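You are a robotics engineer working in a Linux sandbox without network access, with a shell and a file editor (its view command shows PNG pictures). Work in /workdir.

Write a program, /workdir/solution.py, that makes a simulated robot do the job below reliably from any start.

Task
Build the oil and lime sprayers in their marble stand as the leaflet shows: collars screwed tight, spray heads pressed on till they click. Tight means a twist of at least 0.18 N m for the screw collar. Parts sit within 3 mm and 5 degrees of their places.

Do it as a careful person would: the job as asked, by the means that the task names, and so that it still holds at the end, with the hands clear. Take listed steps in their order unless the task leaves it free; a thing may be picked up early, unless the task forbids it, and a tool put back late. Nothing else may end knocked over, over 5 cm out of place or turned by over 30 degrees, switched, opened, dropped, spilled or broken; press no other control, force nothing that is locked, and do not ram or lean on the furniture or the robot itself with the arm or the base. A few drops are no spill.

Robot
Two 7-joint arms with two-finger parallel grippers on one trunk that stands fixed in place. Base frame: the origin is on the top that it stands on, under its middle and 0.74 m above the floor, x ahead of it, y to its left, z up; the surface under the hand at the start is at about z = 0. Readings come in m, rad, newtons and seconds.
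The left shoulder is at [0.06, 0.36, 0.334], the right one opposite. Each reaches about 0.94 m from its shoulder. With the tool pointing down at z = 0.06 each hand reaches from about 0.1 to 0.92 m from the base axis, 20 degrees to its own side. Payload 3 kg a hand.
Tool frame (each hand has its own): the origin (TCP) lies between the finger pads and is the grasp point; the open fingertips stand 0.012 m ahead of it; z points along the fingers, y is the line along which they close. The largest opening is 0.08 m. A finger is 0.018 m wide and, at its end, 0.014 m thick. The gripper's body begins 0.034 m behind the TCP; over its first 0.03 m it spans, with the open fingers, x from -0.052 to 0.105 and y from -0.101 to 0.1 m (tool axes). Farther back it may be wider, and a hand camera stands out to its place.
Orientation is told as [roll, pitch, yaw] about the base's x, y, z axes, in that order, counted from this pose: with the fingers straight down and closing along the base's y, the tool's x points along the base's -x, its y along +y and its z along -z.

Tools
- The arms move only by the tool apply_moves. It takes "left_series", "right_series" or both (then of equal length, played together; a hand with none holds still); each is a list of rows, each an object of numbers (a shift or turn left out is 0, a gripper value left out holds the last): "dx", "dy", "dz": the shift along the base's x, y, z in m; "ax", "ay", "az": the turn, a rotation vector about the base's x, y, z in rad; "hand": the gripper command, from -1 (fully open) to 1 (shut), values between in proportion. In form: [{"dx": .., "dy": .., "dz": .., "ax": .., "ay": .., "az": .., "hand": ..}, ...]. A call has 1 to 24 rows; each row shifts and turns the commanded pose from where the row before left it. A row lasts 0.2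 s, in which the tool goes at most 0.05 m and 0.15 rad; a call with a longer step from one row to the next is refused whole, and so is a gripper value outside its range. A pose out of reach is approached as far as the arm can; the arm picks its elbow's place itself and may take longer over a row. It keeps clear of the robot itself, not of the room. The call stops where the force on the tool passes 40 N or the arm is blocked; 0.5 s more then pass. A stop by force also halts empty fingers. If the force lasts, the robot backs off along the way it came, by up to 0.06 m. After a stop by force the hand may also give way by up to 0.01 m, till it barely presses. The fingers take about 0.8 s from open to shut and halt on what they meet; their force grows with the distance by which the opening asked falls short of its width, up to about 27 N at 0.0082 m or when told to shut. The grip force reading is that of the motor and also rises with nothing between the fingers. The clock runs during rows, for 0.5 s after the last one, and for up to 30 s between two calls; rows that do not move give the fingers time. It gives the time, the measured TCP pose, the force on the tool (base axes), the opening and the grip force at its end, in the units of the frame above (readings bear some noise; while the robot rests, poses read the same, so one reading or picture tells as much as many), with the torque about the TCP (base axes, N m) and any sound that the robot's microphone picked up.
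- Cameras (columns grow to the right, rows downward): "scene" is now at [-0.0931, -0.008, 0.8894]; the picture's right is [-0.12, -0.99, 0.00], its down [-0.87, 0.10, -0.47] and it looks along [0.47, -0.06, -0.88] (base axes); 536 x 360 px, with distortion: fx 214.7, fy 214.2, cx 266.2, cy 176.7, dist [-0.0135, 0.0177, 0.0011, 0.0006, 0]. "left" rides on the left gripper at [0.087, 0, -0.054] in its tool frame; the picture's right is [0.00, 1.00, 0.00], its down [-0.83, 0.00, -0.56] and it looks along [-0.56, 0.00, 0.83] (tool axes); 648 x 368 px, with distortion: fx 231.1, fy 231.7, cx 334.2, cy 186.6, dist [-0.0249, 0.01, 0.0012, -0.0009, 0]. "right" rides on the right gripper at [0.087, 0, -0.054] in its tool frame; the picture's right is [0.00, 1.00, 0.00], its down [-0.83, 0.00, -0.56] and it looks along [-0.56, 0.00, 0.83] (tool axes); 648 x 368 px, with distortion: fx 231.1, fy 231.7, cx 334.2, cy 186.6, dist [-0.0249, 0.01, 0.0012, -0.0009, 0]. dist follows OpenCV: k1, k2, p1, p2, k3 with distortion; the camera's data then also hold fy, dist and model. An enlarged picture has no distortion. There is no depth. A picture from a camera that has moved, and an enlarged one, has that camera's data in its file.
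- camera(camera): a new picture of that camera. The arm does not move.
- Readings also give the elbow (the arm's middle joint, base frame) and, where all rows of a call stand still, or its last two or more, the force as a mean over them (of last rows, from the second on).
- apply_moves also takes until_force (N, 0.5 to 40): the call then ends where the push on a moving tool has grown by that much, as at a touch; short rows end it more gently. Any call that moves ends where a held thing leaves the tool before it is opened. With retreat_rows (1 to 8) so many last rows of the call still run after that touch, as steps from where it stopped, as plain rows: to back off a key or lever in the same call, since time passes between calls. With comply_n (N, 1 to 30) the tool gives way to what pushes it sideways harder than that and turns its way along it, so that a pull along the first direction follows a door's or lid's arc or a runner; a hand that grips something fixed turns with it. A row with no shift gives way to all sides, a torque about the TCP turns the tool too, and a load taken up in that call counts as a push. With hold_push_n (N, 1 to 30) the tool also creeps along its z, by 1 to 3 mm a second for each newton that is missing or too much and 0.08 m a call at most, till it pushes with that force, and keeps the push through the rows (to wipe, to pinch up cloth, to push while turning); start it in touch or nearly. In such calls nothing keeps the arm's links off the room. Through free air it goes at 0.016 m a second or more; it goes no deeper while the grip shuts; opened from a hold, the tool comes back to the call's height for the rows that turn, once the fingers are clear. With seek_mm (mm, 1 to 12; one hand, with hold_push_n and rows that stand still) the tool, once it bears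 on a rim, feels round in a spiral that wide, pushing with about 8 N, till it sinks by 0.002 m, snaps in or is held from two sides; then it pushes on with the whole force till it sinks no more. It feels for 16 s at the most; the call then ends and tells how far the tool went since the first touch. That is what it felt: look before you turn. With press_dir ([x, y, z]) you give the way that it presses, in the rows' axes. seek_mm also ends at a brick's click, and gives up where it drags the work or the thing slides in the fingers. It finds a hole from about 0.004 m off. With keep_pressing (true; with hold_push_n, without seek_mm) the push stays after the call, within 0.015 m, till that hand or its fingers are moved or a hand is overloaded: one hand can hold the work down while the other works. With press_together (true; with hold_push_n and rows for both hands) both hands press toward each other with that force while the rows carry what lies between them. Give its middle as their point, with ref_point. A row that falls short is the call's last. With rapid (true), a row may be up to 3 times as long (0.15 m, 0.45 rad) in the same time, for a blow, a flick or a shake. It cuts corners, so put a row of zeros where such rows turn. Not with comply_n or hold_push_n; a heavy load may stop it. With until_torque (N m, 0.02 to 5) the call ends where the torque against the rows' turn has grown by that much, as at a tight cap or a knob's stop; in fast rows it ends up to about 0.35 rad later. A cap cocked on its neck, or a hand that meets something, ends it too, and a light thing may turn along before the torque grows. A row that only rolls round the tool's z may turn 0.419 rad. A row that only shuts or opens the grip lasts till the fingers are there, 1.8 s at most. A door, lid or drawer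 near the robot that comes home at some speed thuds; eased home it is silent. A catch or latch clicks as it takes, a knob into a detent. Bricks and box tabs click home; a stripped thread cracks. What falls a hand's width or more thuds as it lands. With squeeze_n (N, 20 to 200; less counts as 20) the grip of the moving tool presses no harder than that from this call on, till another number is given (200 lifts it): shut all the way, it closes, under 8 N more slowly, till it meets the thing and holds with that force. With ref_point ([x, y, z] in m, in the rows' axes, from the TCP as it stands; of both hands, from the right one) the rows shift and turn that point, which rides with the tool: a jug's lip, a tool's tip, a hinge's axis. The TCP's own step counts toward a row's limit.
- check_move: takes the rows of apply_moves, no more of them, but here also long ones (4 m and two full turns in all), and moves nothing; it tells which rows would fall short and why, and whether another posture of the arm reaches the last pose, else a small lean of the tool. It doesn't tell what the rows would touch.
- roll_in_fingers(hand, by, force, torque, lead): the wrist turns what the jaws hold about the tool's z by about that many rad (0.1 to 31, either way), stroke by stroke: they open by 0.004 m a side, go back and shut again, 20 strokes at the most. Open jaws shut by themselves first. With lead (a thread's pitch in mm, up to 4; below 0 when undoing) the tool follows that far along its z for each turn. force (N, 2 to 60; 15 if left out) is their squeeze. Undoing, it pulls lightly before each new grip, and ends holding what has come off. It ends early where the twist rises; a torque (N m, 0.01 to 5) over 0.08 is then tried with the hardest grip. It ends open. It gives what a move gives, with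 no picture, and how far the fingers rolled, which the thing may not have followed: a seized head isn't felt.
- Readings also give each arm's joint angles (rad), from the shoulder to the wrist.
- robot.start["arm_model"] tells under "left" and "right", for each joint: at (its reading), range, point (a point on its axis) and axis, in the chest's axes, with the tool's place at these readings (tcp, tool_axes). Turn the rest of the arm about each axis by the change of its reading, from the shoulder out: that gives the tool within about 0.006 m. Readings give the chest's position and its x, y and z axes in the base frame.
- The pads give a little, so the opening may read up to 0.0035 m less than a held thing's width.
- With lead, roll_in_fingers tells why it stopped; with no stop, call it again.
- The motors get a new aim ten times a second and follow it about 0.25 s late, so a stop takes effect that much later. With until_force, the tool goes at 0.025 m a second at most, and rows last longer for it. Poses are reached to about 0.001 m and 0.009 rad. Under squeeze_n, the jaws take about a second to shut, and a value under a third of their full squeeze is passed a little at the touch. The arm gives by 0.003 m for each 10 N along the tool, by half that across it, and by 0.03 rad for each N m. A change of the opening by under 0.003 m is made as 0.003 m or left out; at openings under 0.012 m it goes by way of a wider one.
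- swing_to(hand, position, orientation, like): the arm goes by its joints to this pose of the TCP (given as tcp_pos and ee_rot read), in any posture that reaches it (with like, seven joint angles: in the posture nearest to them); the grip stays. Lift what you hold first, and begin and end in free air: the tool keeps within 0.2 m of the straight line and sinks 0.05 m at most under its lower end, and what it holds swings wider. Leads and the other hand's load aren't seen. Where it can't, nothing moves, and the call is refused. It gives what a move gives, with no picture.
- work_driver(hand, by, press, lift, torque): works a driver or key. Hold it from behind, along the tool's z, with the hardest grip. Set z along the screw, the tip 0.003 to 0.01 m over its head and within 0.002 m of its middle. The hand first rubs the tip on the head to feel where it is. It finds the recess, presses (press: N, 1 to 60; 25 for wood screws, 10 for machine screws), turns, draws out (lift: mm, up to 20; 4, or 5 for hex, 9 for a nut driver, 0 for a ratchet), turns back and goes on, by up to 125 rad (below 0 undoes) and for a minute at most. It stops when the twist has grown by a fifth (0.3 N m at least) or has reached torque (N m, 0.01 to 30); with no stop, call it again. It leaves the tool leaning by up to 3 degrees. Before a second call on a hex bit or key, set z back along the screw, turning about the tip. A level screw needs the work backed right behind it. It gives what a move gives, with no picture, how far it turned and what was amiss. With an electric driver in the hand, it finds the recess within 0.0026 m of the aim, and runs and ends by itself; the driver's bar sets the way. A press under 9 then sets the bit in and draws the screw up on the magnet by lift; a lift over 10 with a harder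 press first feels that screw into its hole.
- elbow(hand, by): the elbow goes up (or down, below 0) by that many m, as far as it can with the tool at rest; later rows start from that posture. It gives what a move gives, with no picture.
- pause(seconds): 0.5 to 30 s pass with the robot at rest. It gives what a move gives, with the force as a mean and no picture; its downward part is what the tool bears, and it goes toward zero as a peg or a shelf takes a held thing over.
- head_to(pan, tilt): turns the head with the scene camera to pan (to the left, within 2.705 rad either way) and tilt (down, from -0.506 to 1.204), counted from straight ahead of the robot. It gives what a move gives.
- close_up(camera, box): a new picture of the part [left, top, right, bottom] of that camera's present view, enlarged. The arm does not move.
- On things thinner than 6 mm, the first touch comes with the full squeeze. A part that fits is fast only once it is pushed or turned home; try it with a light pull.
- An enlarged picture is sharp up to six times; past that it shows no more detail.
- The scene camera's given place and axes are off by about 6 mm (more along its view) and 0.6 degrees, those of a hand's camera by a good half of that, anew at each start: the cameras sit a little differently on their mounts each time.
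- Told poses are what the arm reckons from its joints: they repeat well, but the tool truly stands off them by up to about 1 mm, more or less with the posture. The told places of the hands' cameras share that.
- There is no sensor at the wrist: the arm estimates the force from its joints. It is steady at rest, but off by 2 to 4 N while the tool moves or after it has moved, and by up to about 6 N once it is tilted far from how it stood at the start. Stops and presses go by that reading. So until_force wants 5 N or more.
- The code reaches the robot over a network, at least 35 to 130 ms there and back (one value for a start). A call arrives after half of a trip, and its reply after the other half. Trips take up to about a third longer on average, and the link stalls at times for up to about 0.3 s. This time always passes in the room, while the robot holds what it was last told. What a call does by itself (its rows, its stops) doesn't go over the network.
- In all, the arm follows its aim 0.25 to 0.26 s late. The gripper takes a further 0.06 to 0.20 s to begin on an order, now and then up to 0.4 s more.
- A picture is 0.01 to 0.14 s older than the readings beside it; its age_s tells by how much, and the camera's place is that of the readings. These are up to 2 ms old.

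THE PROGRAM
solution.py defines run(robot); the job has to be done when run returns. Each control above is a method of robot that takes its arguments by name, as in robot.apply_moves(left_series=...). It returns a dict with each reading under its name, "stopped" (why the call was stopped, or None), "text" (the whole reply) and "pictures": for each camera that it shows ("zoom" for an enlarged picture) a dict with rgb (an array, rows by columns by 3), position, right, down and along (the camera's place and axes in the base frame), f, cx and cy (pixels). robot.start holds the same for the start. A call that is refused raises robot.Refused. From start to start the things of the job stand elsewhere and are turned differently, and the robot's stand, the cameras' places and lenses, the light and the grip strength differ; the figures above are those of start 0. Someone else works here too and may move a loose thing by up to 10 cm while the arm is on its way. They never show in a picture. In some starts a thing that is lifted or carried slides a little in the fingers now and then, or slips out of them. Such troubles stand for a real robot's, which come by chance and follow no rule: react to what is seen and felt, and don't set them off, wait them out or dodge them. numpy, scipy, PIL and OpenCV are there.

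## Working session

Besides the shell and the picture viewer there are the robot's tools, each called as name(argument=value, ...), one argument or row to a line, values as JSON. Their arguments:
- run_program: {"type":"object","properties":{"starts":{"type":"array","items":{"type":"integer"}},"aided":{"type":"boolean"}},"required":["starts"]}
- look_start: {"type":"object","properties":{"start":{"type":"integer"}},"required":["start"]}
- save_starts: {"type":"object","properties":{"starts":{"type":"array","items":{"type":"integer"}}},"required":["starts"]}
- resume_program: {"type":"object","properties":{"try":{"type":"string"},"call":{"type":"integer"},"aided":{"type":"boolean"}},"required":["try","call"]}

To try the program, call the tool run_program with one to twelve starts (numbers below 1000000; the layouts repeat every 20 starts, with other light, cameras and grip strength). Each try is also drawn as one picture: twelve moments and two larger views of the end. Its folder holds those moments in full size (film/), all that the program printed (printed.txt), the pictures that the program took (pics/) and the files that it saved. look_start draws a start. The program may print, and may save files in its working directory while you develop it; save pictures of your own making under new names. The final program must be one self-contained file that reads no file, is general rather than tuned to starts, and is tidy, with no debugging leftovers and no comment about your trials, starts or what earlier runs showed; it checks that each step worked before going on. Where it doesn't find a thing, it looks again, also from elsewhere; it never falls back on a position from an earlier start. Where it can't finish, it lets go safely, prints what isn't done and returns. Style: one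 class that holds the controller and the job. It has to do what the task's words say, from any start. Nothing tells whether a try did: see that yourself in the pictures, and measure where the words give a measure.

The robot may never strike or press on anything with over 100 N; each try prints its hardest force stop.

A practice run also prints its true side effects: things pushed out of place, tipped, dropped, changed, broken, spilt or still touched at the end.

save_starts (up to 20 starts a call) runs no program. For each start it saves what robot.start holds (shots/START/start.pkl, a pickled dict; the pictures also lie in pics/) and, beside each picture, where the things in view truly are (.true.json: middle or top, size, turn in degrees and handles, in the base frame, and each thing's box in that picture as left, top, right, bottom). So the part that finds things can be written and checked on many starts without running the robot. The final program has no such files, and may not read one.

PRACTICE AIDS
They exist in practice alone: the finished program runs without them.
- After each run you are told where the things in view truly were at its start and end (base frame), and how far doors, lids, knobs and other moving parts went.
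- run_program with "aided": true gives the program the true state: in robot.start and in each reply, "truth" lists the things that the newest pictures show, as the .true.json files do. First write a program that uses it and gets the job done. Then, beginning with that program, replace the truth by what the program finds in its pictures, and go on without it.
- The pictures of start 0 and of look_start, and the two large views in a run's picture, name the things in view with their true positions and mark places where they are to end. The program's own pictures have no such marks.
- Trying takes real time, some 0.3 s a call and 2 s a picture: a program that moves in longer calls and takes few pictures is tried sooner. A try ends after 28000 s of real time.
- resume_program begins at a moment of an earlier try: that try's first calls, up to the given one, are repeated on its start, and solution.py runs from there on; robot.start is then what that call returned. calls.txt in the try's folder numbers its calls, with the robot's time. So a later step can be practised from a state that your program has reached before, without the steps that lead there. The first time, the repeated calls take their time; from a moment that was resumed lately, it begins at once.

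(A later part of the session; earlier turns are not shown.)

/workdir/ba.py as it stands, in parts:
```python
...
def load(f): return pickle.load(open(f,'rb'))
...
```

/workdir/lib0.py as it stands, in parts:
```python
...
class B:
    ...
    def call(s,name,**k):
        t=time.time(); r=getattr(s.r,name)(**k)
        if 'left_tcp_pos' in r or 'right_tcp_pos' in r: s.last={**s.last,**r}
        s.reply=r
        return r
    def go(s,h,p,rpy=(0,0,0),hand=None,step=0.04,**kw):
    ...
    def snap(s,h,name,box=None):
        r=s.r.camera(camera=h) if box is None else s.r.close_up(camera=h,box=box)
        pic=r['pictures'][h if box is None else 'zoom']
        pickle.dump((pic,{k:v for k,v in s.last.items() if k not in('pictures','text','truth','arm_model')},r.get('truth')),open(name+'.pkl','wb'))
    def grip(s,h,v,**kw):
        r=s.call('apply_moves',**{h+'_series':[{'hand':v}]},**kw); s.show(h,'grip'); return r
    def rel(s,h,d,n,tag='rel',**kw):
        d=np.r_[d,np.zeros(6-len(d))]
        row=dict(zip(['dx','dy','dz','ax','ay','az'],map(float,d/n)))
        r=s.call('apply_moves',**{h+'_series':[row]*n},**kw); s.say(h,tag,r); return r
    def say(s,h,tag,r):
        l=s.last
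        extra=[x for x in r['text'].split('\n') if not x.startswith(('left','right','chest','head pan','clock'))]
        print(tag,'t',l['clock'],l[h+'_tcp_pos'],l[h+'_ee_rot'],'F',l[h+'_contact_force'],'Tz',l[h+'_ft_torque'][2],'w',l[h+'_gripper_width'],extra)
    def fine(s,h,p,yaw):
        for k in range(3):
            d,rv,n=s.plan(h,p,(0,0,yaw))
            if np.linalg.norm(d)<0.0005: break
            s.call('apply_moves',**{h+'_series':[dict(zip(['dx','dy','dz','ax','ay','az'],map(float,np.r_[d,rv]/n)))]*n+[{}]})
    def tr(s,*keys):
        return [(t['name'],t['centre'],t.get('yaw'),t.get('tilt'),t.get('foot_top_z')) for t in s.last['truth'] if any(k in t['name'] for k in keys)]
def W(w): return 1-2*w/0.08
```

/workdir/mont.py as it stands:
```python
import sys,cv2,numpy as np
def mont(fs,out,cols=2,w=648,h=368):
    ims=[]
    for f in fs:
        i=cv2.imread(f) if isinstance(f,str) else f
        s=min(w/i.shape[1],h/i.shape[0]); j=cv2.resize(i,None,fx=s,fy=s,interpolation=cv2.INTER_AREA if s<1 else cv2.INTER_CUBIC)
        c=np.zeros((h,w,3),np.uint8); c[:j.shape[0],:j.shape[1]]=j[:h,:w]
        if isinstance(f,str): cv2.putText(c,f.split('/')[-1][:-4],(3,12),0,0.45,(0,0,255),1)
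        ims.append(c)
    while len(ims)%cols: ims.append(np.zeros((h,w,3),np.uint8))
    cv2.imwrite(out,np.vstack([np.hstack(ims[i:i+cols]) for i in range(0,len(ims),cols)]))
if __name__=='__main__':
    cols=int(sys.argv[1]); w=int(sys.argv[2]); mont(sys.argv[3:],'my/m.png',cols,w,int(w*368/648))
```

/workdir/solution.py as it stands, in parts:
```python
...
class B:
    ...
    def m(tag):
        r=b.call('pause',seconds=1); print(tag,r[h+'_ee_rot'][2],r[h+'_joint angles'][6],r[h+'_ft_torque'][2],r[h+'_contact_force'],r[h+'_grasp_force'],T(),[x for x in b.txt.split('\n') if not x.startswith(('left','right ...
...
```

```bash
cd /workdir; d=$(ls -d runs/* | tail -1); echo $d; head -14 $d/printed.txt
```

```text
runs/009_start0
open 2.377 -2.508 0.14 [0.7, 1.3, -1.4] 0.1 [('marble', -141.0, 0.03), ('oil sp', -141.0, 0.112), ('screw ', -142.0, 0.117)] ['']
free 2.352 -2.529 0.16 [0.3, -0.3, -0.7] 0.0 [('marble', -141.0, 0.03), ('oil sp', -141.0, 0.112), ('screw ', -142.0, 0.117)] []
free 2.322 -2.557 0.21 [0.9, -1.0, -1.0] 0.1 [('marble', -141.0, 0.03), ('oil sp', -141.0, 0.112), ('screw ', -142.0, 0.117)] []
free 2.29 -2.585 0.05 [1.5, 0.7, -0.5] 0.1 [('marble', -141.0, 0.03), ('oil sp', -141.0, 0.112), ('screw ', -142.0, 0.117)] []
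shut 2.29 -2.585 0.06 [1.9, 0.8, -0.2] 27.0 [('marble', -141.0, 0.03), ('oil sp', -141.0, 0.112), ('screw ', -142.0, 0.117)] []
turn 2.267 -2.606 -0.01 [1.5, -1.2, -0.3] 26.5 [('marble', -141.0, 0.03), ('oil sp', -142.0, 0.112), ('screw ', -144.0, 0.117)] []
turn 2.236 -2.63 0.12 [0.8, -0.9, -2.3] 26.9 [('marble', -141.0, 0.03), ('oil sp', -143.0, 0.112), ('screw ', -144.0, 0.117)] []
turn 2.206 -2.658 0.17 [-0.5, -0.5, -2.8] 27.0 [('marble', -141.0, 0.03), ('oil sp', -143.0, 0.112), ('screw ', -144.0, 0.117)] []
turn 2.176 -2.684 0.17 [-0.4, -2.2, -1.3] 27.3 [('marble', -141.0, 0.03), ('oil sp', -143.0, 0.112), ('screw ', -144.0, 0.117)] []
turn 2.145 -2.712 0.09 [0.4, -0.5, -0.2] 27.0 [('marble', -141.0, 0.03), ('oil sp', -143.0, 0.112), ('screw ', -144.0, 0.117)] []
turn 2.115 -2.74 0.19 [1.1, -0.3, -1.3] 27.0 [('marble', -141.0, 0.03), ('oil sp', -143.0, 0.112), ('screw ', -144.0, 0.117)] []
turn 2.082 -2.766 0.07 [0.5, -0.7, -0.8] 27.3 [('marble', -141.0, 0.03), ('oil sp', -143.0, 0.112), ('screw ', -144.0, 0.117)] []
turn 2.055 -2.793 0.0 [2.4, -0.4, 0.4] 27.0 [('marble', -141.0, 0.03), ('oil sp', -143.0, 0.112), ('screw ', -144.0, 0.117)] []
turn 2.024 -2.813 -0.04 [1.4, -0.5, -1.2] 26.8 [('marble', -141.0, 0.03), ('oil sp', -143.0, 0.112), ('screw ', -144.0, 0.117)] []
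```

```bash
cd /workdir; cat lib0.py > solution.py; cat >> solution.py <<'EOF'
def run(robot):
    b=B(robot); h='left'; b.show=lambda *a:None
    b.call('pause',seconds=0.5)
    def T(): 
        r=robot.camera(camera='scene'); b.last['truth']=r['truth']; return [(t[0][:6],t[2],t[4][1]) for t in b.tr('collar','stand','oil') if t[1][0]>0.3]
    for tq in (0.1,0.18,0.25,0.3,0.35,0.4,0.5,0.6,0.8,1.2):
        r=b.call('roll_in_fingers',hand=h,by=2,force=60,torque=tq,lead=0.5); b.say(h,f'roll {tq}',r); print('    ',T())
EOF
```

```text
(no output)
```

resume_program(
  try="runs/008_start0",
  call=82,
  aided=true,
)

```text
start 0: the program ran to its end; ended at 384 s after 21 calls; force stops 0; side effects: none; picture: runs/010_start0/film.png
truly, at the start (base frame, m): marble stand middle [0.35, -0.095, 0.015], turned -141.0 degrees; oil sprayer bottle middle [0.365, 0.17, 0.056], turned -90.0 degrees; spray pump middle [0.358, -0.26, 0.074], turned -81.0 degrees; lime juice bottle middle [0.365, 0.08, 0.056], turned -90.0 degrees; spray pump middle [0.369, -0.331, 0.074], turned -81.0 degrees; screw collar middle [0.269, -0.27, 0.012], turned -81.0 degrees; screw collar middle [0.281, -0.349, 0.012], turned -81.0 degrees; green spray head middle [0.277, 0.165, 0.013], turned -90.0 degrees; orange napkin middle [0.464, -0.525, 0.019], its own corners [[0.527, -0.49, 0.018], [0.559, -0.611, 0.021], [0.444, -0.645, 0.001], [0.387, -0.42, 0.001]], 38% lying open; pump holder middle [0.364, -0.295, 0.056], turned -81.0 degrees; sprayer leaflet middle [0.566, -0.146, 0.133], turned -87.0 degrees; black tray middle [0.319, -0.302, 0.007], turned -81.0 degrees
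truly, at the end (base frame, m): marble stand middle [0.35, -0.095, 0.015], turned -141.0 degrees; oil sprayer bottle middle [0.379, -0.072, 0.06], turned -144.0 degrees; spray pump middle [0.379, -0.073, 0.079], turned -135.0 degrees; lime juice bottle middle [0.321, -0.118, 0.06], turned -142.0 degrees; spray pump middle [0.321, -0.118, 0.079], turned -131.0 degrees; screw collar middle [0.379, -0.072, 0.109], turned -148.0 degrees; yellow spray head middle [0.277, 0.085, 0.013], turned -90.0 degrees; screw collar middle [0.281, -0.349, 0.012], turned -81.0 degrees; green spray head middle [0.277, 0.165, 0.013], turned -90.0 degrees; sprayer leaflet middle [0.566, -0.146, 0.133], turned -87.0 degrees; grey tray middle [0.325, 0.125, 0.007], turned -90.0 degrees; pump holder middle [0.364, -0.295, 0.056], turned -81.0 degrees; black tray middle [0.319, -0.302, 0.007], turned -81.0 degrees; orange napkin middle [0.464, -0.525, 0.019], its own corners [[0.527, -0.49, 0.018], [0.559, -0.611, 0.021], [0.444, -0.645, 0.001], [0.387, -0.42, 0.001]], 38% lying open
twist at the wrist rose to the torque asked for']
     [('marble', -141.0, 0.03), ('oil sp', -141.0, 0.112), ('screw ', -142.0, 0.117)]
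roll 0.18 t 224.8 [0.3786, -0.0705, 0.1169] [-0.005, -0.004, 1.902] F [2.1, -1.1, -1.0] Tz -0.04 w 0.0515 ['fingers rolled: 0.209', 'strokes: 2', 'stopped: the twist at the wrist rose to the torque asked for']
     [('marble', -141.0, 0.03), ('oil sp', -142.0, 0.112), ('screw ', -144.0, 0.117)]
roll 0.25 t 245.8 [0.3788, -0.0709, 0.1166] [-0.005, 0.004, 2.834] F [0.3, -0.9, -0.2] Tz -0.06 w 0.0502 ['fingers rolled: 0.035', 'strokes: 2', 'stopped: the twist at the wrist rose to the torque asked for']
     [('marble', -141.0, 0.03), ('oil sp', -141.0, 0.112), ('screw ', -144.0, 0.117)]
roll 0.3 t 259.8 [0.3793, -0.071, 0.1166] [-0.007, 0.003, 2.391] F [0.9, -0.3, -1.2] Tz 0.04 w 0.0505 ['fingers rolled: 0.192', 'strokes: 2', 'stopped: the twist at the wrist rose to the torque asked for']
     [('marble', -141.0, 0.03), ('oil sp', -141.0, 0.112), ('screw ', -144.0, 0.117)]
roll 0.35 t 274.9 [0.3796, -0.0709, 0.1164] [0.0, 0.005, 2.899] F [1.4, -2.0, 0.1] Tz 0.06 w 0.0508 ['fingers rolled: 0.471', 'strokes: 2', 'stopped: the twist at the wrist rose to the torque asked for']
     [('marble', -141.0, 0.03), ('oil sp', -140.0, 0.112), ('screw ', -144.0, 0.117)]
roll 0.4 t 291.6 [0.3796, -0.0717, 0.1167] [0.0, 0.005, 2.913] F [0.4, -1.1, -1.1] Tz 0.04 w 0.0505 ['fingers rolled: 0.785', 'strokes: 2', 'stopped: the twist at the wrist rose to the torque asked for']
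     [('marble', -141.0, 0.03), ('oil sp', -142.0, 0.112), ('screw ', -146.0, 0.117)]
roll 0.5 t 309.2 [0.3786, -0.0707, 0.1169] [0.0, 0.007, 1.979] F [0.6, -0.5, 0.2] Tz -0.05 w 0.0498 ['fingers rolled: 2.007', 'strokes: 3']
     [('marble', -141.0, 0.03), ('oil sp', -143.0, 0.112), ('screw ', -147.0, 0.117)]
roll 0.6 t 334.8 [0.3788, -0.0714, 0.1177] [0.0, 0.005, 2.098] F [0.3, -1.5, -2.4] Tz 0.0 w 0.0502 ['fingers rolled: 2.007', 'strokes: 3']
     [('marble', -141.0, 0.03), ('oil sp', -143.0, 0.112), ('screw ', -147.0, 0.117)]
roll 0.8 t 359.4 [0.3792, -0.0723, 0.1184] [0.0, 0.007, 2.213] F [0.9, 0.1, -1.2] Tz 0.09 w 0.0512 ['fingers rolled: 2.007', 'strokes: 3']
     [('marble', -141.0, 0.03), ('oil sp', -143.0, 0.112), ('screw ', -148.0, 0.117)]
roll 1.2 t 384.3 [0.3788, -0.072, 0.1186] [0.0, 0.005, 2.332] F [0.3, -2.1, -1.2] Tz 0.04 w 0.0515 ['fingers rolled: 2.007', 'strokes: 3']
     [('marble', -141.0, 0.03), ('oil sp', -144.0, 0.112), ('screw ', -148.0, 0.117)]
```

```bash
cd /workdir; d=$(ls -d runs/* | tail -1); echo $d; head -10 $d/printed.txt
```

```text
runs/010_start0
roll 0.1 t 211.2 [0.3785, -0.0704, 0.117] [-0.001, -0.007, 2.25] F [0.3, -0.3, -0.8] Tz -0.05 w 0.0502 ['fingers rolled: 0.035', 'strokes: 2', 'stopped: the twist at the wrist rose to the torque asked for']
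     [('marble', -141.0, 0.03), ('oil sp', -141.0, 0.112), ('screw ', -142.0, 0.117)]
roll 0.18 t 224.8 [0.3786, -0.0705, 0.1169] [-0.005, -0.004, 1.902] F [2.1, -1.1, -1.0] Tz -0.04 w 0.0515 ['fingers rolled: 0.209', 'strokes: 2', 'stopped: the twist at the wrist rose to the torque asked for']
     [('marble', -141.0, 0.03), ('oil sp', -142.0, 0.112), ('screw ', -144.0, 0.117)]
roll 0.25 t 245.8 [0.3788, -0.0709, 0.1166] [-0.005, 0.004, 2.834] F [0.3, -0.9, -0.2] Tz -0.06 w 0.0502 ['fingers rolled: 0.035', 'strokes: 2', 'stopped: the twist at the wrist rose to the torque asked for']
     [('marble', -141.0, 0.03), ('oil sp', -141.0, 0.112), ('screw ', -144.0, 0.117)]
roll 0.3 t 259.8 [0.3793, -0.071, 0.1166] [-0.007, 0.003, 2.391] F [0.9, -0.3, -1.2] Tz 0.04 w 0.0505 ['fingers rolled: 0.192', 'strokes: 2', 'stopped: the twist at the wrist rose to the torque asked for']
     [('marble', -141.0, 0.03), ('oil sp', -141.0, 0.112), ('screw ', -144.0, 0.117)]
roll 0.35 t 274.9 [0.3796, -0.0709, 0.1164] [0.0, 0.005, 2.899] F [1.4, -2.0, 0.1] Tz 0.06 w 0.0508 ['fingers rolled: 0.471', 'strokes: 2', 'stopped: the twist at the wrist rose to the torque asked for']
     [('marble', -141.0, 0.03), ('oil sp', -140.0, 0.112), ('screw ', -144.0, 0.117)]
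```

```bash
cd /workdir; cat lib0.py > solution.py; cat >> solution.py <<'EOF'
def run(robot):
    b=B(robot); h='left'; b.show=lambda *a:None
    b.call('pause',seconds=0.5)
    a=np.radians(-141); S=np.array([0.35,-0.095]); u=np.array([np.cos(a),np.sin(a)])
    P=[S-0.037*u,S+0.037*u]; yaw=a+np.pi/2
    def T(): 
        r=robot.camera(camera=h); b.last['truth']=r['truth']; print('   ',b.tr('yellow','pump')[:3])
    b.rel(h,[0,0,0.03,0,0,-2.377],17)
    for p,q in zip([(0.277,0.085)],P):
        b.go(h,[*p,0.20],hand=W(0.032)); b.go(h,[*p,0.035],step=0.03); b.fine(h,[*p,0.019],0); b.grip(h,1)
        b.rel(h,[0,0,0.17],8); b.go(h,[*q,0.19],(0,0,yaw),step=0.02); b.snap(h,'head_over0',[220,120,450,330]); b.fine(h,[*q,0.162],yaw); b.snap(h,'head_over',[260,170,410,330])
        b.rel(h,[0,0,-0.02],12,'head down',until_force=6); T()
        for f in (10,15,20,25):
            b.rel(h,[0,0,-0.012],8,f'head down {f}',until_force=f); T()
        b.rel(h,[0,0,0,0,0,0.2],3,'twist'); T()
        b.rel(h,[0,0,0,0,0,-0.2],3,'twist'); T()
        b.rel(h,[0,0,0.004],4,'pull'); T()
        b.grip(h,W(0.036)); b.rel(h,[0,0,0.04],5); b.snap(h,'head_on',[220,120,450,330]); T()
EOF
```

```text
(no output)
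```

resume_program(
  try="runs/008_start0",
  call=87,
  aided=true,
)

```text
start 0: the program ran to its end; ended at 235 s after 35 calls; force stops 0; side effects: none; picture: runs/011_start0/film.png
truly, at the start (base frame, m): marble stand middle [0.35, -0.095, 0.015], turned -141.0 degrees; oil sprayer bottle middle [0.365, 0.17, 0.056], turned -90.0 degrees; spray pump middle [0.358, -0.26, 0.074], turned -81.0 degrees; lime juice bottle middle [0.365, 0.08, 0.056], turned -90.0 degrees; spray pump middle [0.369, -0.331, 0.074], turned -81.0 degrees; screw collar middle [0.269, -0.27, 0.012], turned -81.0 degrees; screw collar middle [0.281, -0.349, 0.012], turned -81.0 degrees; green spray head middle [0.277, 0.165, 0.013], turned -90.0 degrees; orange napkin middle [0.464, -0.525, 0.019], its own corners [[0.527, -0.49, 0.018], [0.559, -0.611, 0.021], [0.444, -0.645, 0.001], [0.387, -0.42, 0.001]], 38% lying open; pump holder middle [0.364, -0.295, 0.056], turned -81.0 degrees; sprayer leaflet middle [0.566, -0.146, 0.133], turned -87.0 degrees; black tray middle [0.319, -0.302, 0.007], turned -81.0 degrees
truly, at the end (base frame, m): marble stand middle [0.35, -0.095, 0.015], turned -141.0 degrees; oil sprayer bottle middle [0.379, -0.071, 0.06], turned -141.0 degrees; spray pump middle [0.379, -0.072, 0.079], turned -132.0 degrees; lime juice bottle middle [0.321, -0.118, 0.06], turned -141.0 degrees; spray pump middle [0.322, -0.118, 0.079], turned -131.0 degrees; screw collar middle [0.379, -0.071, 0.109], turned -142.0 degrees; yellow spray head middle [0.277, 0.085, 0.013], turned -90.0 degrees; screw collar middle [0.281, -0.349, 0.012], turned -81.0 degrees; green spray head middle [0.277, 0.165, 0.013], turned -90.0 degrees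; sprayer leaflet middle [0.566, -0.146, 0.133], turned -87.0 degrees; orange napkin middle [0.464, -0.525, 0.019], its own corners [[0.527, -0.49, 0.018], [0.559, -0.611, 0.021], [0.444, -0.645, 0.001], [0.387, -0.42, 0.001]], 38% lying open; pump holder middle [0.364, -0.295, 0.056], turned -81.0 degrees; grey tray middle [0.325, 0.125, 0.007], turned -90.0 degrees; black tray middle [0.319, -0.302, 0.007], turned -81.0 degrees
n 10 t 221.0 [0.3626, -0.0624, 0.3115] [-0.012, -0.017, 0.818] F [-1.4, 0.2, 0.8] Tz 0.0 w 0.0 []
    [('spray pump', [0.379, -0.072, 0.079], -132.0, 0, [0.018, 0.14]), ('spray pump', [0.322, -0.118, 0.079], -131.0, 0, [0.018, 0.14]), ('yellow spray head', [0.277, 0.085, 0.013], -90.0, 0, [0.004, 0.022])]
head down 15 t 223.4 [0.3622, -0.0617, 0.2999] [-0.012, -0.017, 0.818] F [2.7, -0.7, -0.1] Tz -0.02 w 0.0 []
    [('spray pump', [0.379, -0.072, 0.079], -132.0, 0, [0.018, 0.14]), ('spray pump', [0.322, -0.118, 0.079], -131.0, 0, [0.018, 0.14]), ('yellow spray head', [0.277, 0.085, 0.013], -90.0, 0, [0.004, 0.022])]
head down 20 t 225.8 [0.3615, -0.0619, 0.2876] [-0.012, -0.017, 0.818] F [0.4, -0.3, 0.0] Tz 0.11 w 0.0 []
    [('spray pump', [0.379, -0.072, 0.079], -132.0, 0, [0.018, 0.14]), ('spray pump', [0.322, -0.118, 0.079], -131.0, 0, [0.018, 0.14]), ('yellow spray head', [0.277, 0.085, 0.013], -90.0, 0, [0.004, 0.022])]
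head down 25 t 228.1 [0.3604, -0.0621, 0.2815] [-0.012, -0.018, 0.827] F [0.2, -0.6, -0.6] Tz -0.03 w 0.0 []
    [('spray pump', [0.379, -0.072, 0.079], -132.0, 0, [0.018, 0.14]), ('spray pump', [0.322, -0.118, 0.079], -131.0, 0, [0.018, 0.14]), ('yellow spray head', [0.277, 0.085, 0.013], -90.0, 0, [0.004, 0.022])]
twist t 229.4 [0.3601, -0.0622, 0.2818] [-0.012, -0.022, 1.019] F [-1.1, -1.8, -0.6] Tz -0.03 w 0.0 []
    [('spray pump', [0.379, -0.072, 0.079], -132.0, 0, [0.018, 0.14]), ('spray pump', [0.322, -0.118, 0.079], -131.0, 0, [0.018, 0.14]), ('yellow spray head', [0.277, 0.085, 0.013], -90.0, 0, [0.004, 0.022])]
twist t 230.6 [0.3605, -0.0621, 0.2819] [-0.014, -0.019, 0.827] F [-0.3, -0.4, -1.4] Tz 0.14 w 0.0 []
    [('spray pump', [0.379, -0.072, 0.079], -132.0, 0, [0.018, 0.14]), ('spray pump', [0.322, -0.118, 0.079], -131.0, 0, [0.018, 0.14]), ('yellow spray head', [0.277, 0.085, 0.013], -90.0, 0, [0.004, 0.022])]
pull t 232.0 [0.3608, -0.0618, 0.2855] [-0.012, -0.021, 0.829] F [0.4, -0.9, -0.9] Tz 0.26 w 0.0 []
    [('spray pump', [0.379, -0.072, 0.079], -132.0, 0, [0.018, 0.14]), ('spray pump', [0.322, -0.118, 0.079], -131.0, 0, [0.018, 0.14]), ('yellow spray head', [0.277, 0.085, 0.013], -90.0, 0, [0.004, 0.022])]
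rel t 234.8 [0.3602, -0.062, 0.3261] [-0.013, -0.021, 0.82] F [-0.3, -0.2, -0.9] Tz 0.04 w 0.036 []
    [('spray pump', [0.379, -0.072, 0.079], -132.0, 0, [0.018, 0.14]), ('spray pump', [0.322, -0.118, 0.079], -131.0, 0, [0.018, 0.14]), ('yellow spray head', [0.277, 0.085, 0.013], -90.0, 0, [0.004, 0.022])]
```

```bash
cd /workdir; d=$(ls -d runs/* | tail -1); echo $d; head -11 $d/printed.txt | cut -c1-330; python3 -c "
import pickle,cv2
from mont import mont
L=lambda n: cv2.cvtColor(pickle.load(open(n+'.pkl','rb'))[0]['rgb'],cv2.COLOR_RGB2BGR)
mont([L(n) for n in ['runs/007_start0/pump_over','runs/008_start0/collar_over','runs/008_start0/collar_on','$d/head_over0','$d/head_over','$d/head_on']],'my/m.png')
"
```

```text
runs/011_start0
rel t 204.2 [0.3776, -0.0708, 0.1866] [-0.012, -0.005, 0.876] F [-0.2, -1.1, -0.6] Tz -0.04 w 0.0462 []
rel t 211.8 [0.365, -0.062, 0.3491] [-0.012, -0.016, 0.853] F [1.7, -2.3, -2.4] Tz -0.17 w 0.0 []
head down t 218.7 [0.3628, -0.0623, 0.3232] [-0.012, -0.017, 0.818] F [-0.8, -0.3, -0.2] Tz 0.03 w 0.0 []
    [('spray pump', [0.379, -0.072, 0.079], -132.0, 0, [0.018, 0.14]), ('spray pump', [0.322, -0.118, 0.079], -131.0, 0, [0.018, 0.14]), ('yellow spray head', [0.277, 0.085, 0.013], -90.0, 0, [0.004, 0.022])]
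head down 10 t 221.0 [0.3626, -0.0624, 0.3115] [-0.012, -0.017, 0.818] F [-1.4, 0.2, 0.8] Tz 0.0 w 0.0 []
    [('spray pump', [0.379, -0.072, 0.079], -132.0, 0, [0.018, 0.14]), ('spray pump', [0.322, -0.118, 0.079], -131.0, 0, [0.018, 0.14]), ('yellow spray head', [0.277, 0.085, 0.013], -90.0, 0, [0.004, 0.022])]
head down 15 t 223.4 [0.3622, -0.0617, 0.2999] [-0.012, -0.017, 0.818] F [2.7, -0.7, -0.1] Tz -0.02 w 0.0 []
    [('spray pump', [0.379, -0.072, 0.079], -132.0, 0, [0.018, 0.14]), ('spray pump', [0.322, -0.118, 0.079], -131.0, 0, [0.018, 0.14]), ('yellow spray head', [0.277, 0.085, 0.013], -90.0, 0, [0.004, 0.022])]
head down 20 t 225.8 [0.3615, -0.0619, 0.2876] [-0.012, -0.017, 0.818] F [0.4, -0.3, 0.0] Tz 0.11 w 0.0 []
    [('spray pump', [0.379, -0.072, 0.079], -132.0, 0, [0.018, 0.14]), ('spray pump', [0.322, -0.118, 0.079], -131.0, 0, [0.018, 0.14]), ('yellow spray head', [0.277, 0.085, 0.013], -90.0, 0, [0.004, 0.022])]
head down 25 t 228.1 [0.3604, -0.0621, 0.2815] [-0.012, -0.018, 0.827] F [0.2, -0.6, -0.6] Tz -0.03 w 0.0 []
```

View /workdir/my/m.png

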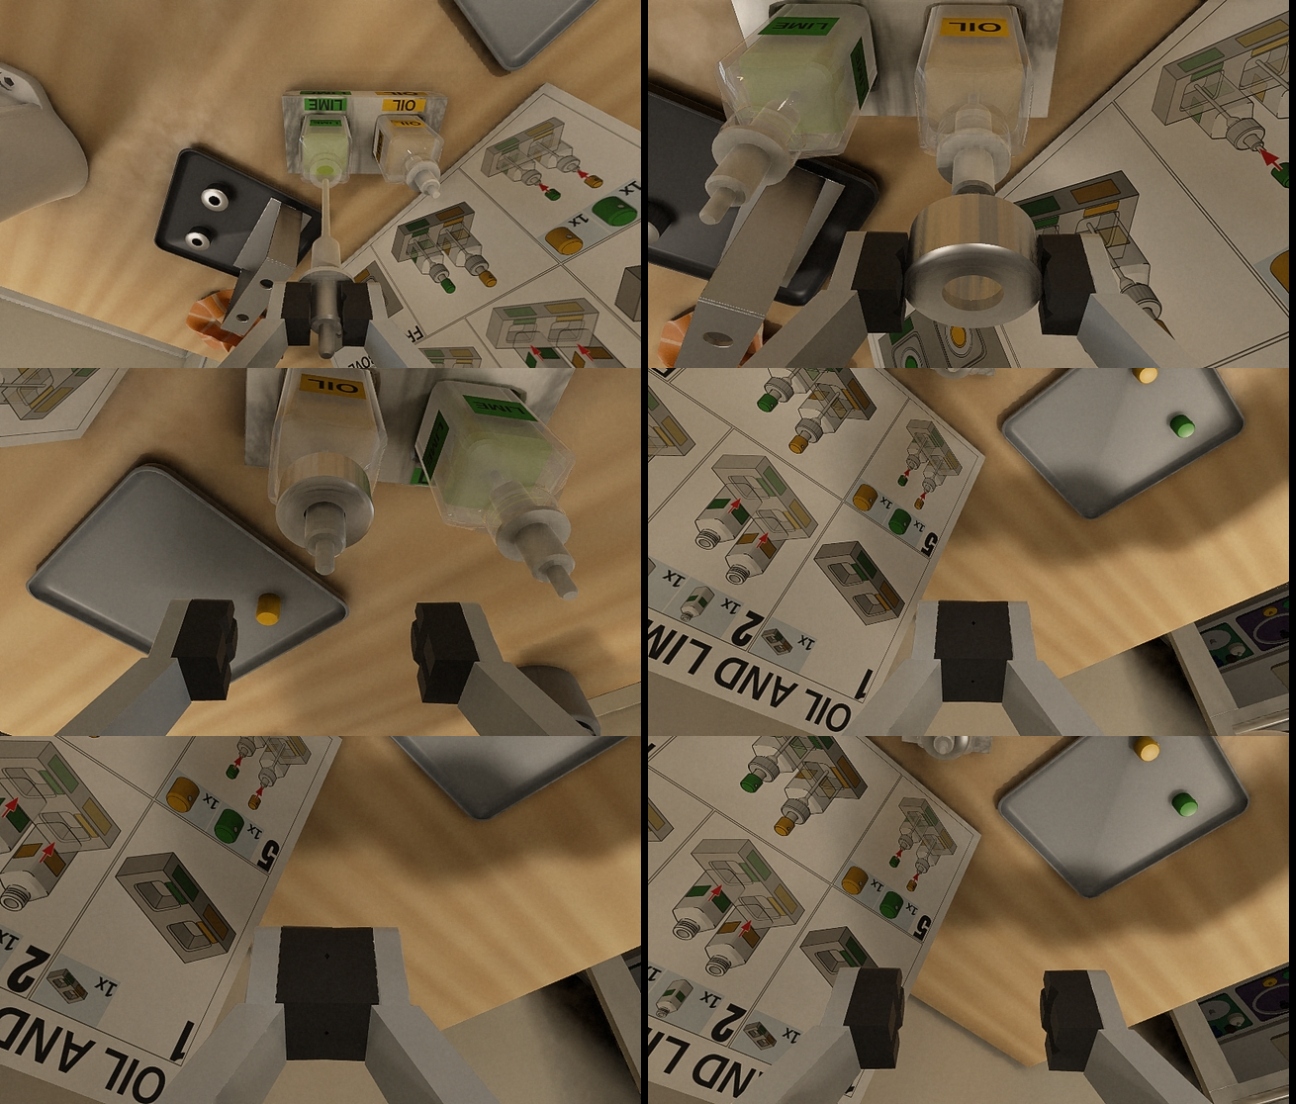

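```bash
cd /workdir; sed -i 's/b.rel(h,\[0,0,0.03,0,0,-2.377\],17)/b.rel(h,[0,0,0.03,0,0,3.906],12)/; s/\[0,0,0.03,0,0,3.906\],12)/[0,0,0.03],2); b.rel(h,[0,0,0,0,0,3.906],12)/' solution.py
```

```text
(no output)
```

resume_program(
  try="runs/008_start0",
  call=87,
  aided=true,
)

```text
start 0: the program ran to its end; ended at 238 s after 36 calls; force stops 1, the hardest at 43 N; side effects: none; picture: runs/012_start0/film.png
truly, at the start (base frame, m): marble stand middle [0.35, -0.095, 0.015], turned -141.0 degrees; oil sprayer bottle middle [0.365, 0.17, 0.056], turned -90.0 degrees; spray pump middle [0.358, -0.26, 0.074], turned -81.0 degrees; lime juice bottle middle [0.365, 0.08, 0.056], turned -90.0 degrees; spray pump middle [0.369, -0.331, 0.074], turned -81.0 degrees; screw collar middle [0.269, -0.27, 0.012], turned -81.0 degrees; screw collar middle [0.281, -0.349, 0.012], turned -81.0 degrees; green spray head middle [0.277, 0.165, 0.013], turned -90.0 degrees; orange napkin middle [0.464, -0.525, 0.019], its own corners [[0.527, -0.49, 0.018], [0.559, -0.611, 0.021], [0.444, -0.645, 0.001], [0.387, -0.42, 0.001]], 38% lying open; pump holder middle [0.364, -0.295, 0.056], turned -81.0 degrees; sprayer leaflet middle [0.566, -0.146, 0.133], turned -87.0 degrees; black tray middle [0.319, -0.302, 0.007], turned -81.0 degrees
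truly, at the end (base frame, m): marble stand middle [0.35, -0.095, 0.015], turned -141.0 degrees; oil sprayer bottle middle [0.379, -0.072, 0.06], turned -141.0 degrees; spray pump middle [0.379, -0.072, 0.079], turned -132.0 degrees; lime juice bottle middle [0.321, -0.119, 0.06], turned -141.0 degrees; spray pump middle [0.322, -0.118, 0.079], turned -131.0 degrees; screw collar middle [0.379, -0.072, 0.109], turned -142.0 degrees; yellow spray head middle [0.379, -0.072, 0.139], turned -141.0 degrees; screw collar middle [0.281, -0.349, 0.012], turned -81.0 degrees; green spray head middle [0.277, 0.165, 0.013], turned -90.0 degrees; sprayer leaflet middle [0.566, -0.146, 0.133], turned -87.0 degrees; pump holder middle [0.364, -0.295, 0.056], turned -81.0 degrees; grey tray middle [0.325, 0.125, 0.007], turned -90.0 degrees; black tray middle [0.319, -0.302, 0.007], turned -81.0 degrees; orange napkin middle [0.464, -0.525, 0.019], its own corners [[0.527, -0.49, 0.018], [0.559, -0.611, 0.021], [0.444, -0.645, 0.001], [0.387, -0.42, 0.001]], 38% lying open
the row's line, as far along as the tool got"]
    [('spray pump', [0.379, -0.072, 0.079], -132.0, 0, [0.018, 0.14]), ('spray pump', [0.322, -0.118, 0.079], -131.0, 0, [0.018, 0.14]), ('yellow spray head', [0.38, -0.073, 0.14], -141.0, 1, [0.131, 0.15])]
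head down 20 t 228.7 [0.38, -0.073, 0.1429] [0.002, -0.009, -0.892] F [-1.6, 2.4, 19.1] Tz 0.14 w 0.0185 ['heard: snap']
    [('spray pump', [0.38, -0.073, 0.079], -132.0, 1, [0.018, 0.14]), ('spray pump', [0.322, -0.118, 0.079], -131.0, 0, [0.018, 0.14]), ('yellow spray head', [0.38, -0.073, 0.139], -141.0, 1, [0.13, 0.148])]
head down 25 t 230.7 [0.3812, -0.0745, 0.1432] [0.004, -0.015, -0.892] F [1.3, 0.9, 3.8] Tz 0.05 w 0.0185 ['stops so far: 1, the hardest at 43 N', 'stopped in row 7 (left hand): the force on the tool passed its limit at 43 N (the readings are from after the stop); the commanded pose is now the measured one']
    [('spray pump', [0.38, -0.073, 0.08], -132.0, 1, [0.018, 0.141]), ('spray pump', [0.322, -0.118, 0.079], -131.0, 0, [0.018, 0.14]), ('yellow spray head', [0.381, -0.074, 0.14], -141.0, 1, [0.13, 0.149])]
twist t 231.9 [0.3813, -0.0746, 0.1432] [0.003, -0.01, -0.698] F [-0.2, 1.0, 4.0] Tz 0.22 w 0.0185 ['stops so far: 1, the hardest at 43 N']
    [('spray pump', [0.38, -0.073, 0.08], -130.0, 2, [0.018, 0.141]), ('spray pump', [0.322, -0.118, 0.079], -131.0, 0, [0.018, 0.14]), ('yellow spray head', [0.381, -0.075, 0.14], -130.0, 2, [0.13, 0.149])]
twist t 233.2 [0.3805, -0.0742, 0.1433] [0.007, -0.014, -0.894] F [0.2, 0.5, -0.5] Tz 0.09 w 0.0185 ['stops so far: 1, the hardest at 43 N']
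    [('spray pump', [0.38, -0.073, 0.08], -132.0, 1, [0.018, 0.141]), ('spray pump', [0.322, -0.118, 0.079], -131.0, 0, [0.018, 0.14]), ('yellow spray head', [0.381, -0.074, 0.14], -141.0, 1, [0.13, 0.149])]
pull t 234.6 [0.3812, -0.0741, 0.1456] [0.005, -0.012, -0.894] F [0.0, -2.0, -2.7] Tz 0.07 w 0.0185 ['stops so far: 1, the hardest at 43 N']
    [('spray pump', [0.38, -0.073, 0.082], -132.0, 1, [0.02, 0.143]), ('spray pump', [0.322, -0.118, 0.079], -131.0, 0, [0.018, 0.14]), ('yellow spray head', [0.381, -0.074, 0.142], -141.0, 1, [0.133, 0.151])]
rel t 237.4 [0.3807, -0.074, 0.1871] [0.005, -0.012, -0.894] F [-0.3, -2.5, 0.2] Tz -0.17 w 0.0363 ['stops so far: 1, the hardest at 43 N']
    [('spray pump', [0.379, -0.072, 0.079], -132.0, 0, [0.018, 0.14]), ('spray pump', [0.322, -0.118, 0.079], -131.0, 0, [0.018, 0.14]), ('yellow spray head', [0.379, -0.072, 0.139], -141.0, 0, [0.13, 0.148])]
```

```bash
cd /workdir; d=$(ls -d runs/* | tail -1); echo $d; sed 's/stopped in row.*got//; s/(.spray pump., .0.32[^)]*)//' $d/printed.txt | cut -c1-250; python3 -c "
import pickle,cv2
from mont import mont
L=lambda n: cv2.cvtColor(pickle.load(open(n+'.pkl','rb'))[0]['rgb'],cv2.COLOR_RGB2BGR)
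mont([L(n) for n in ['$d/head_over0','$d/head_over','$d/head_on']],'my/m.png',3,520,298)
"
```

```text
runs/012_start0
rel t 202.0 [0.3778, -0.071, 0.1974] [-0.007, -0.007, 2.377] F [0.7, -2.4, -2.0] Tz -0.08 w 0.0462 []
rel t 204.9 [0.3784, -0.0713, 0.1976] [-0.014, -0.009, 0.013] F [2.3, -1.9, -1.0] Tz -0.05 w 0.0462 []
rel t 214.5 [0.2759, 0.0857, 0.1884] [-0.003, 0.003, 0.0] F [2.5, 1.3, -1.8] Tz -0.01 w 0.0182 []
head down t 223.2 [0.3787, -0.0716, 0.1466] [0.0, -0.002, -0.892] F [1.2, 0.8, 1.0] Tz 0.0 w 0.0185 [""]
    [('spray pump', [0.379, -0.072, 0.079], -132.0, 0, [0.018, 0.14]), , ('yellow spray head', [0.379, -0.072, 0.14], -141.0, 0, [0.131, 0.149])]
head down 10 t 224.7 [0.3791, -0.072, 0.1467] [0.0, 0.0, -0.892] F [1.5, -1.3, -0.2] Tz 0.07 w 0.0185 [""]
    [('spray pump', [0.379, -0.072, 0.079], -132.0, 0, [0.018, 0.14]), , ('yellow spray head', [0.379, -0.073, 0.14], -141.0, 0, [0.131, 0.15])]
head down 15 t 226.5 [0.3793, -0.0721, 0.1463] [0.0, -0.002, -0.892] F [-2.8, -0.5, 2.0] Tz 0.14 w 0.0182 [""]
    [('spray pump', [0.379, -0.072, 0.079], -132.0, 0, [0.018, 0.14]), , ('yellow spray head', [0.38, -0.073, 0.14], -141.0, 1, [0.131, 0.15])]
head down 20 t 228.7 [0.38, -0.073, 0.1429] [0.002, -0.009, -0.892] F [-1.6, 2.4, 19.1] Tz 0.14 w 0.0185 ['heard: snap']
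    [('spray pump', [0.38, -0.073, 0.079], -132.0, 1, [0.018, 0.14]), , ('yellow spray head', [0.38, -0.073, 0.139], -141.0, 1, [0.13, 0.148])]
head down 25 t 230.7 [0.3812, -0.0745, 0.1432] [0.004, -0.015, -0.892] F [1.3, 0.9, 3.8] Tz 0.05 w 0.0185 ['stops so far: 1, the hardest at 43 N', 'stopped in row 7 (left hand): the force on the tool passed its limit at 43 N (the readings are from af
    [('spray pump', [0.38, -0.073, 0.08], -132.0, 1, [0.018, 0.141]), , ('yellow spray head', [0.381, -0.074, 0.14], -141.0, 1, [0.13, 0.149])]
twist t 231.9 [0.3813, -0.0746, 0.1432] [0.003, -0.01, -0.698] F [-0.2, 1.0, 4.0] Tz 0.22 w 0.0185 ['stops so far: 1, the hardest at 43 N']
    [('spray pump', [0.38, -0.073, 0.08], -130.0, 2, [0.018, 0.141]), , ('yellow spray head', [0.381, -0.075, 0.14], -130.0, 2, [0.13, 0.149])]
twist t 233.2 [0.3805, -0.0742, 0.1433] [0.007, -0.014, -0.894] F [0.2, 0.5, -0.5] Tz 0.09 w 0.0185 ['stops so far: 1, the hardest at 43 N']
    [('spray pump', [0.38, -0.073, 0.08], -132.0, 1, [0.018, 0.141]), , ('yellow spray head', [0.381, -0.074, 0.14], -141.0, 1, [0.13, 0.149])]
pull t 234.6 [0.3812, -0.0741, 0.1456] [0.005, -0.012, -0.894] F [0.0, -2.0, -2.7] Tz 0.07 w 0.0185 ['stops so far: 1, the hardest at 43 N']
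    [('spray pump', [0.38, -0.073, 0.082], -132.0, 1, [0.02, 0.143]), , ('yellow spray head', [0.381, -0.074, 0.142], -141.0, 1, [0.133, 0.151])]
rel t 237.4 [0.3807, -0.074, 0.1871] [0.005, -0.012, -0.894] F [-0.3, -2.5, 0.2] Tz -0.17 w 0.0363 ['stops so far: 1, the hardest at 43 N']
    [('spray pump', [0.379, -0.072, 0.079], -132.0, 0, [0.018, 0.14]), , ('yellow spray head', [0.379, -0.072, 0.139], -141.0, 0, [0.13, 0.148])]
```

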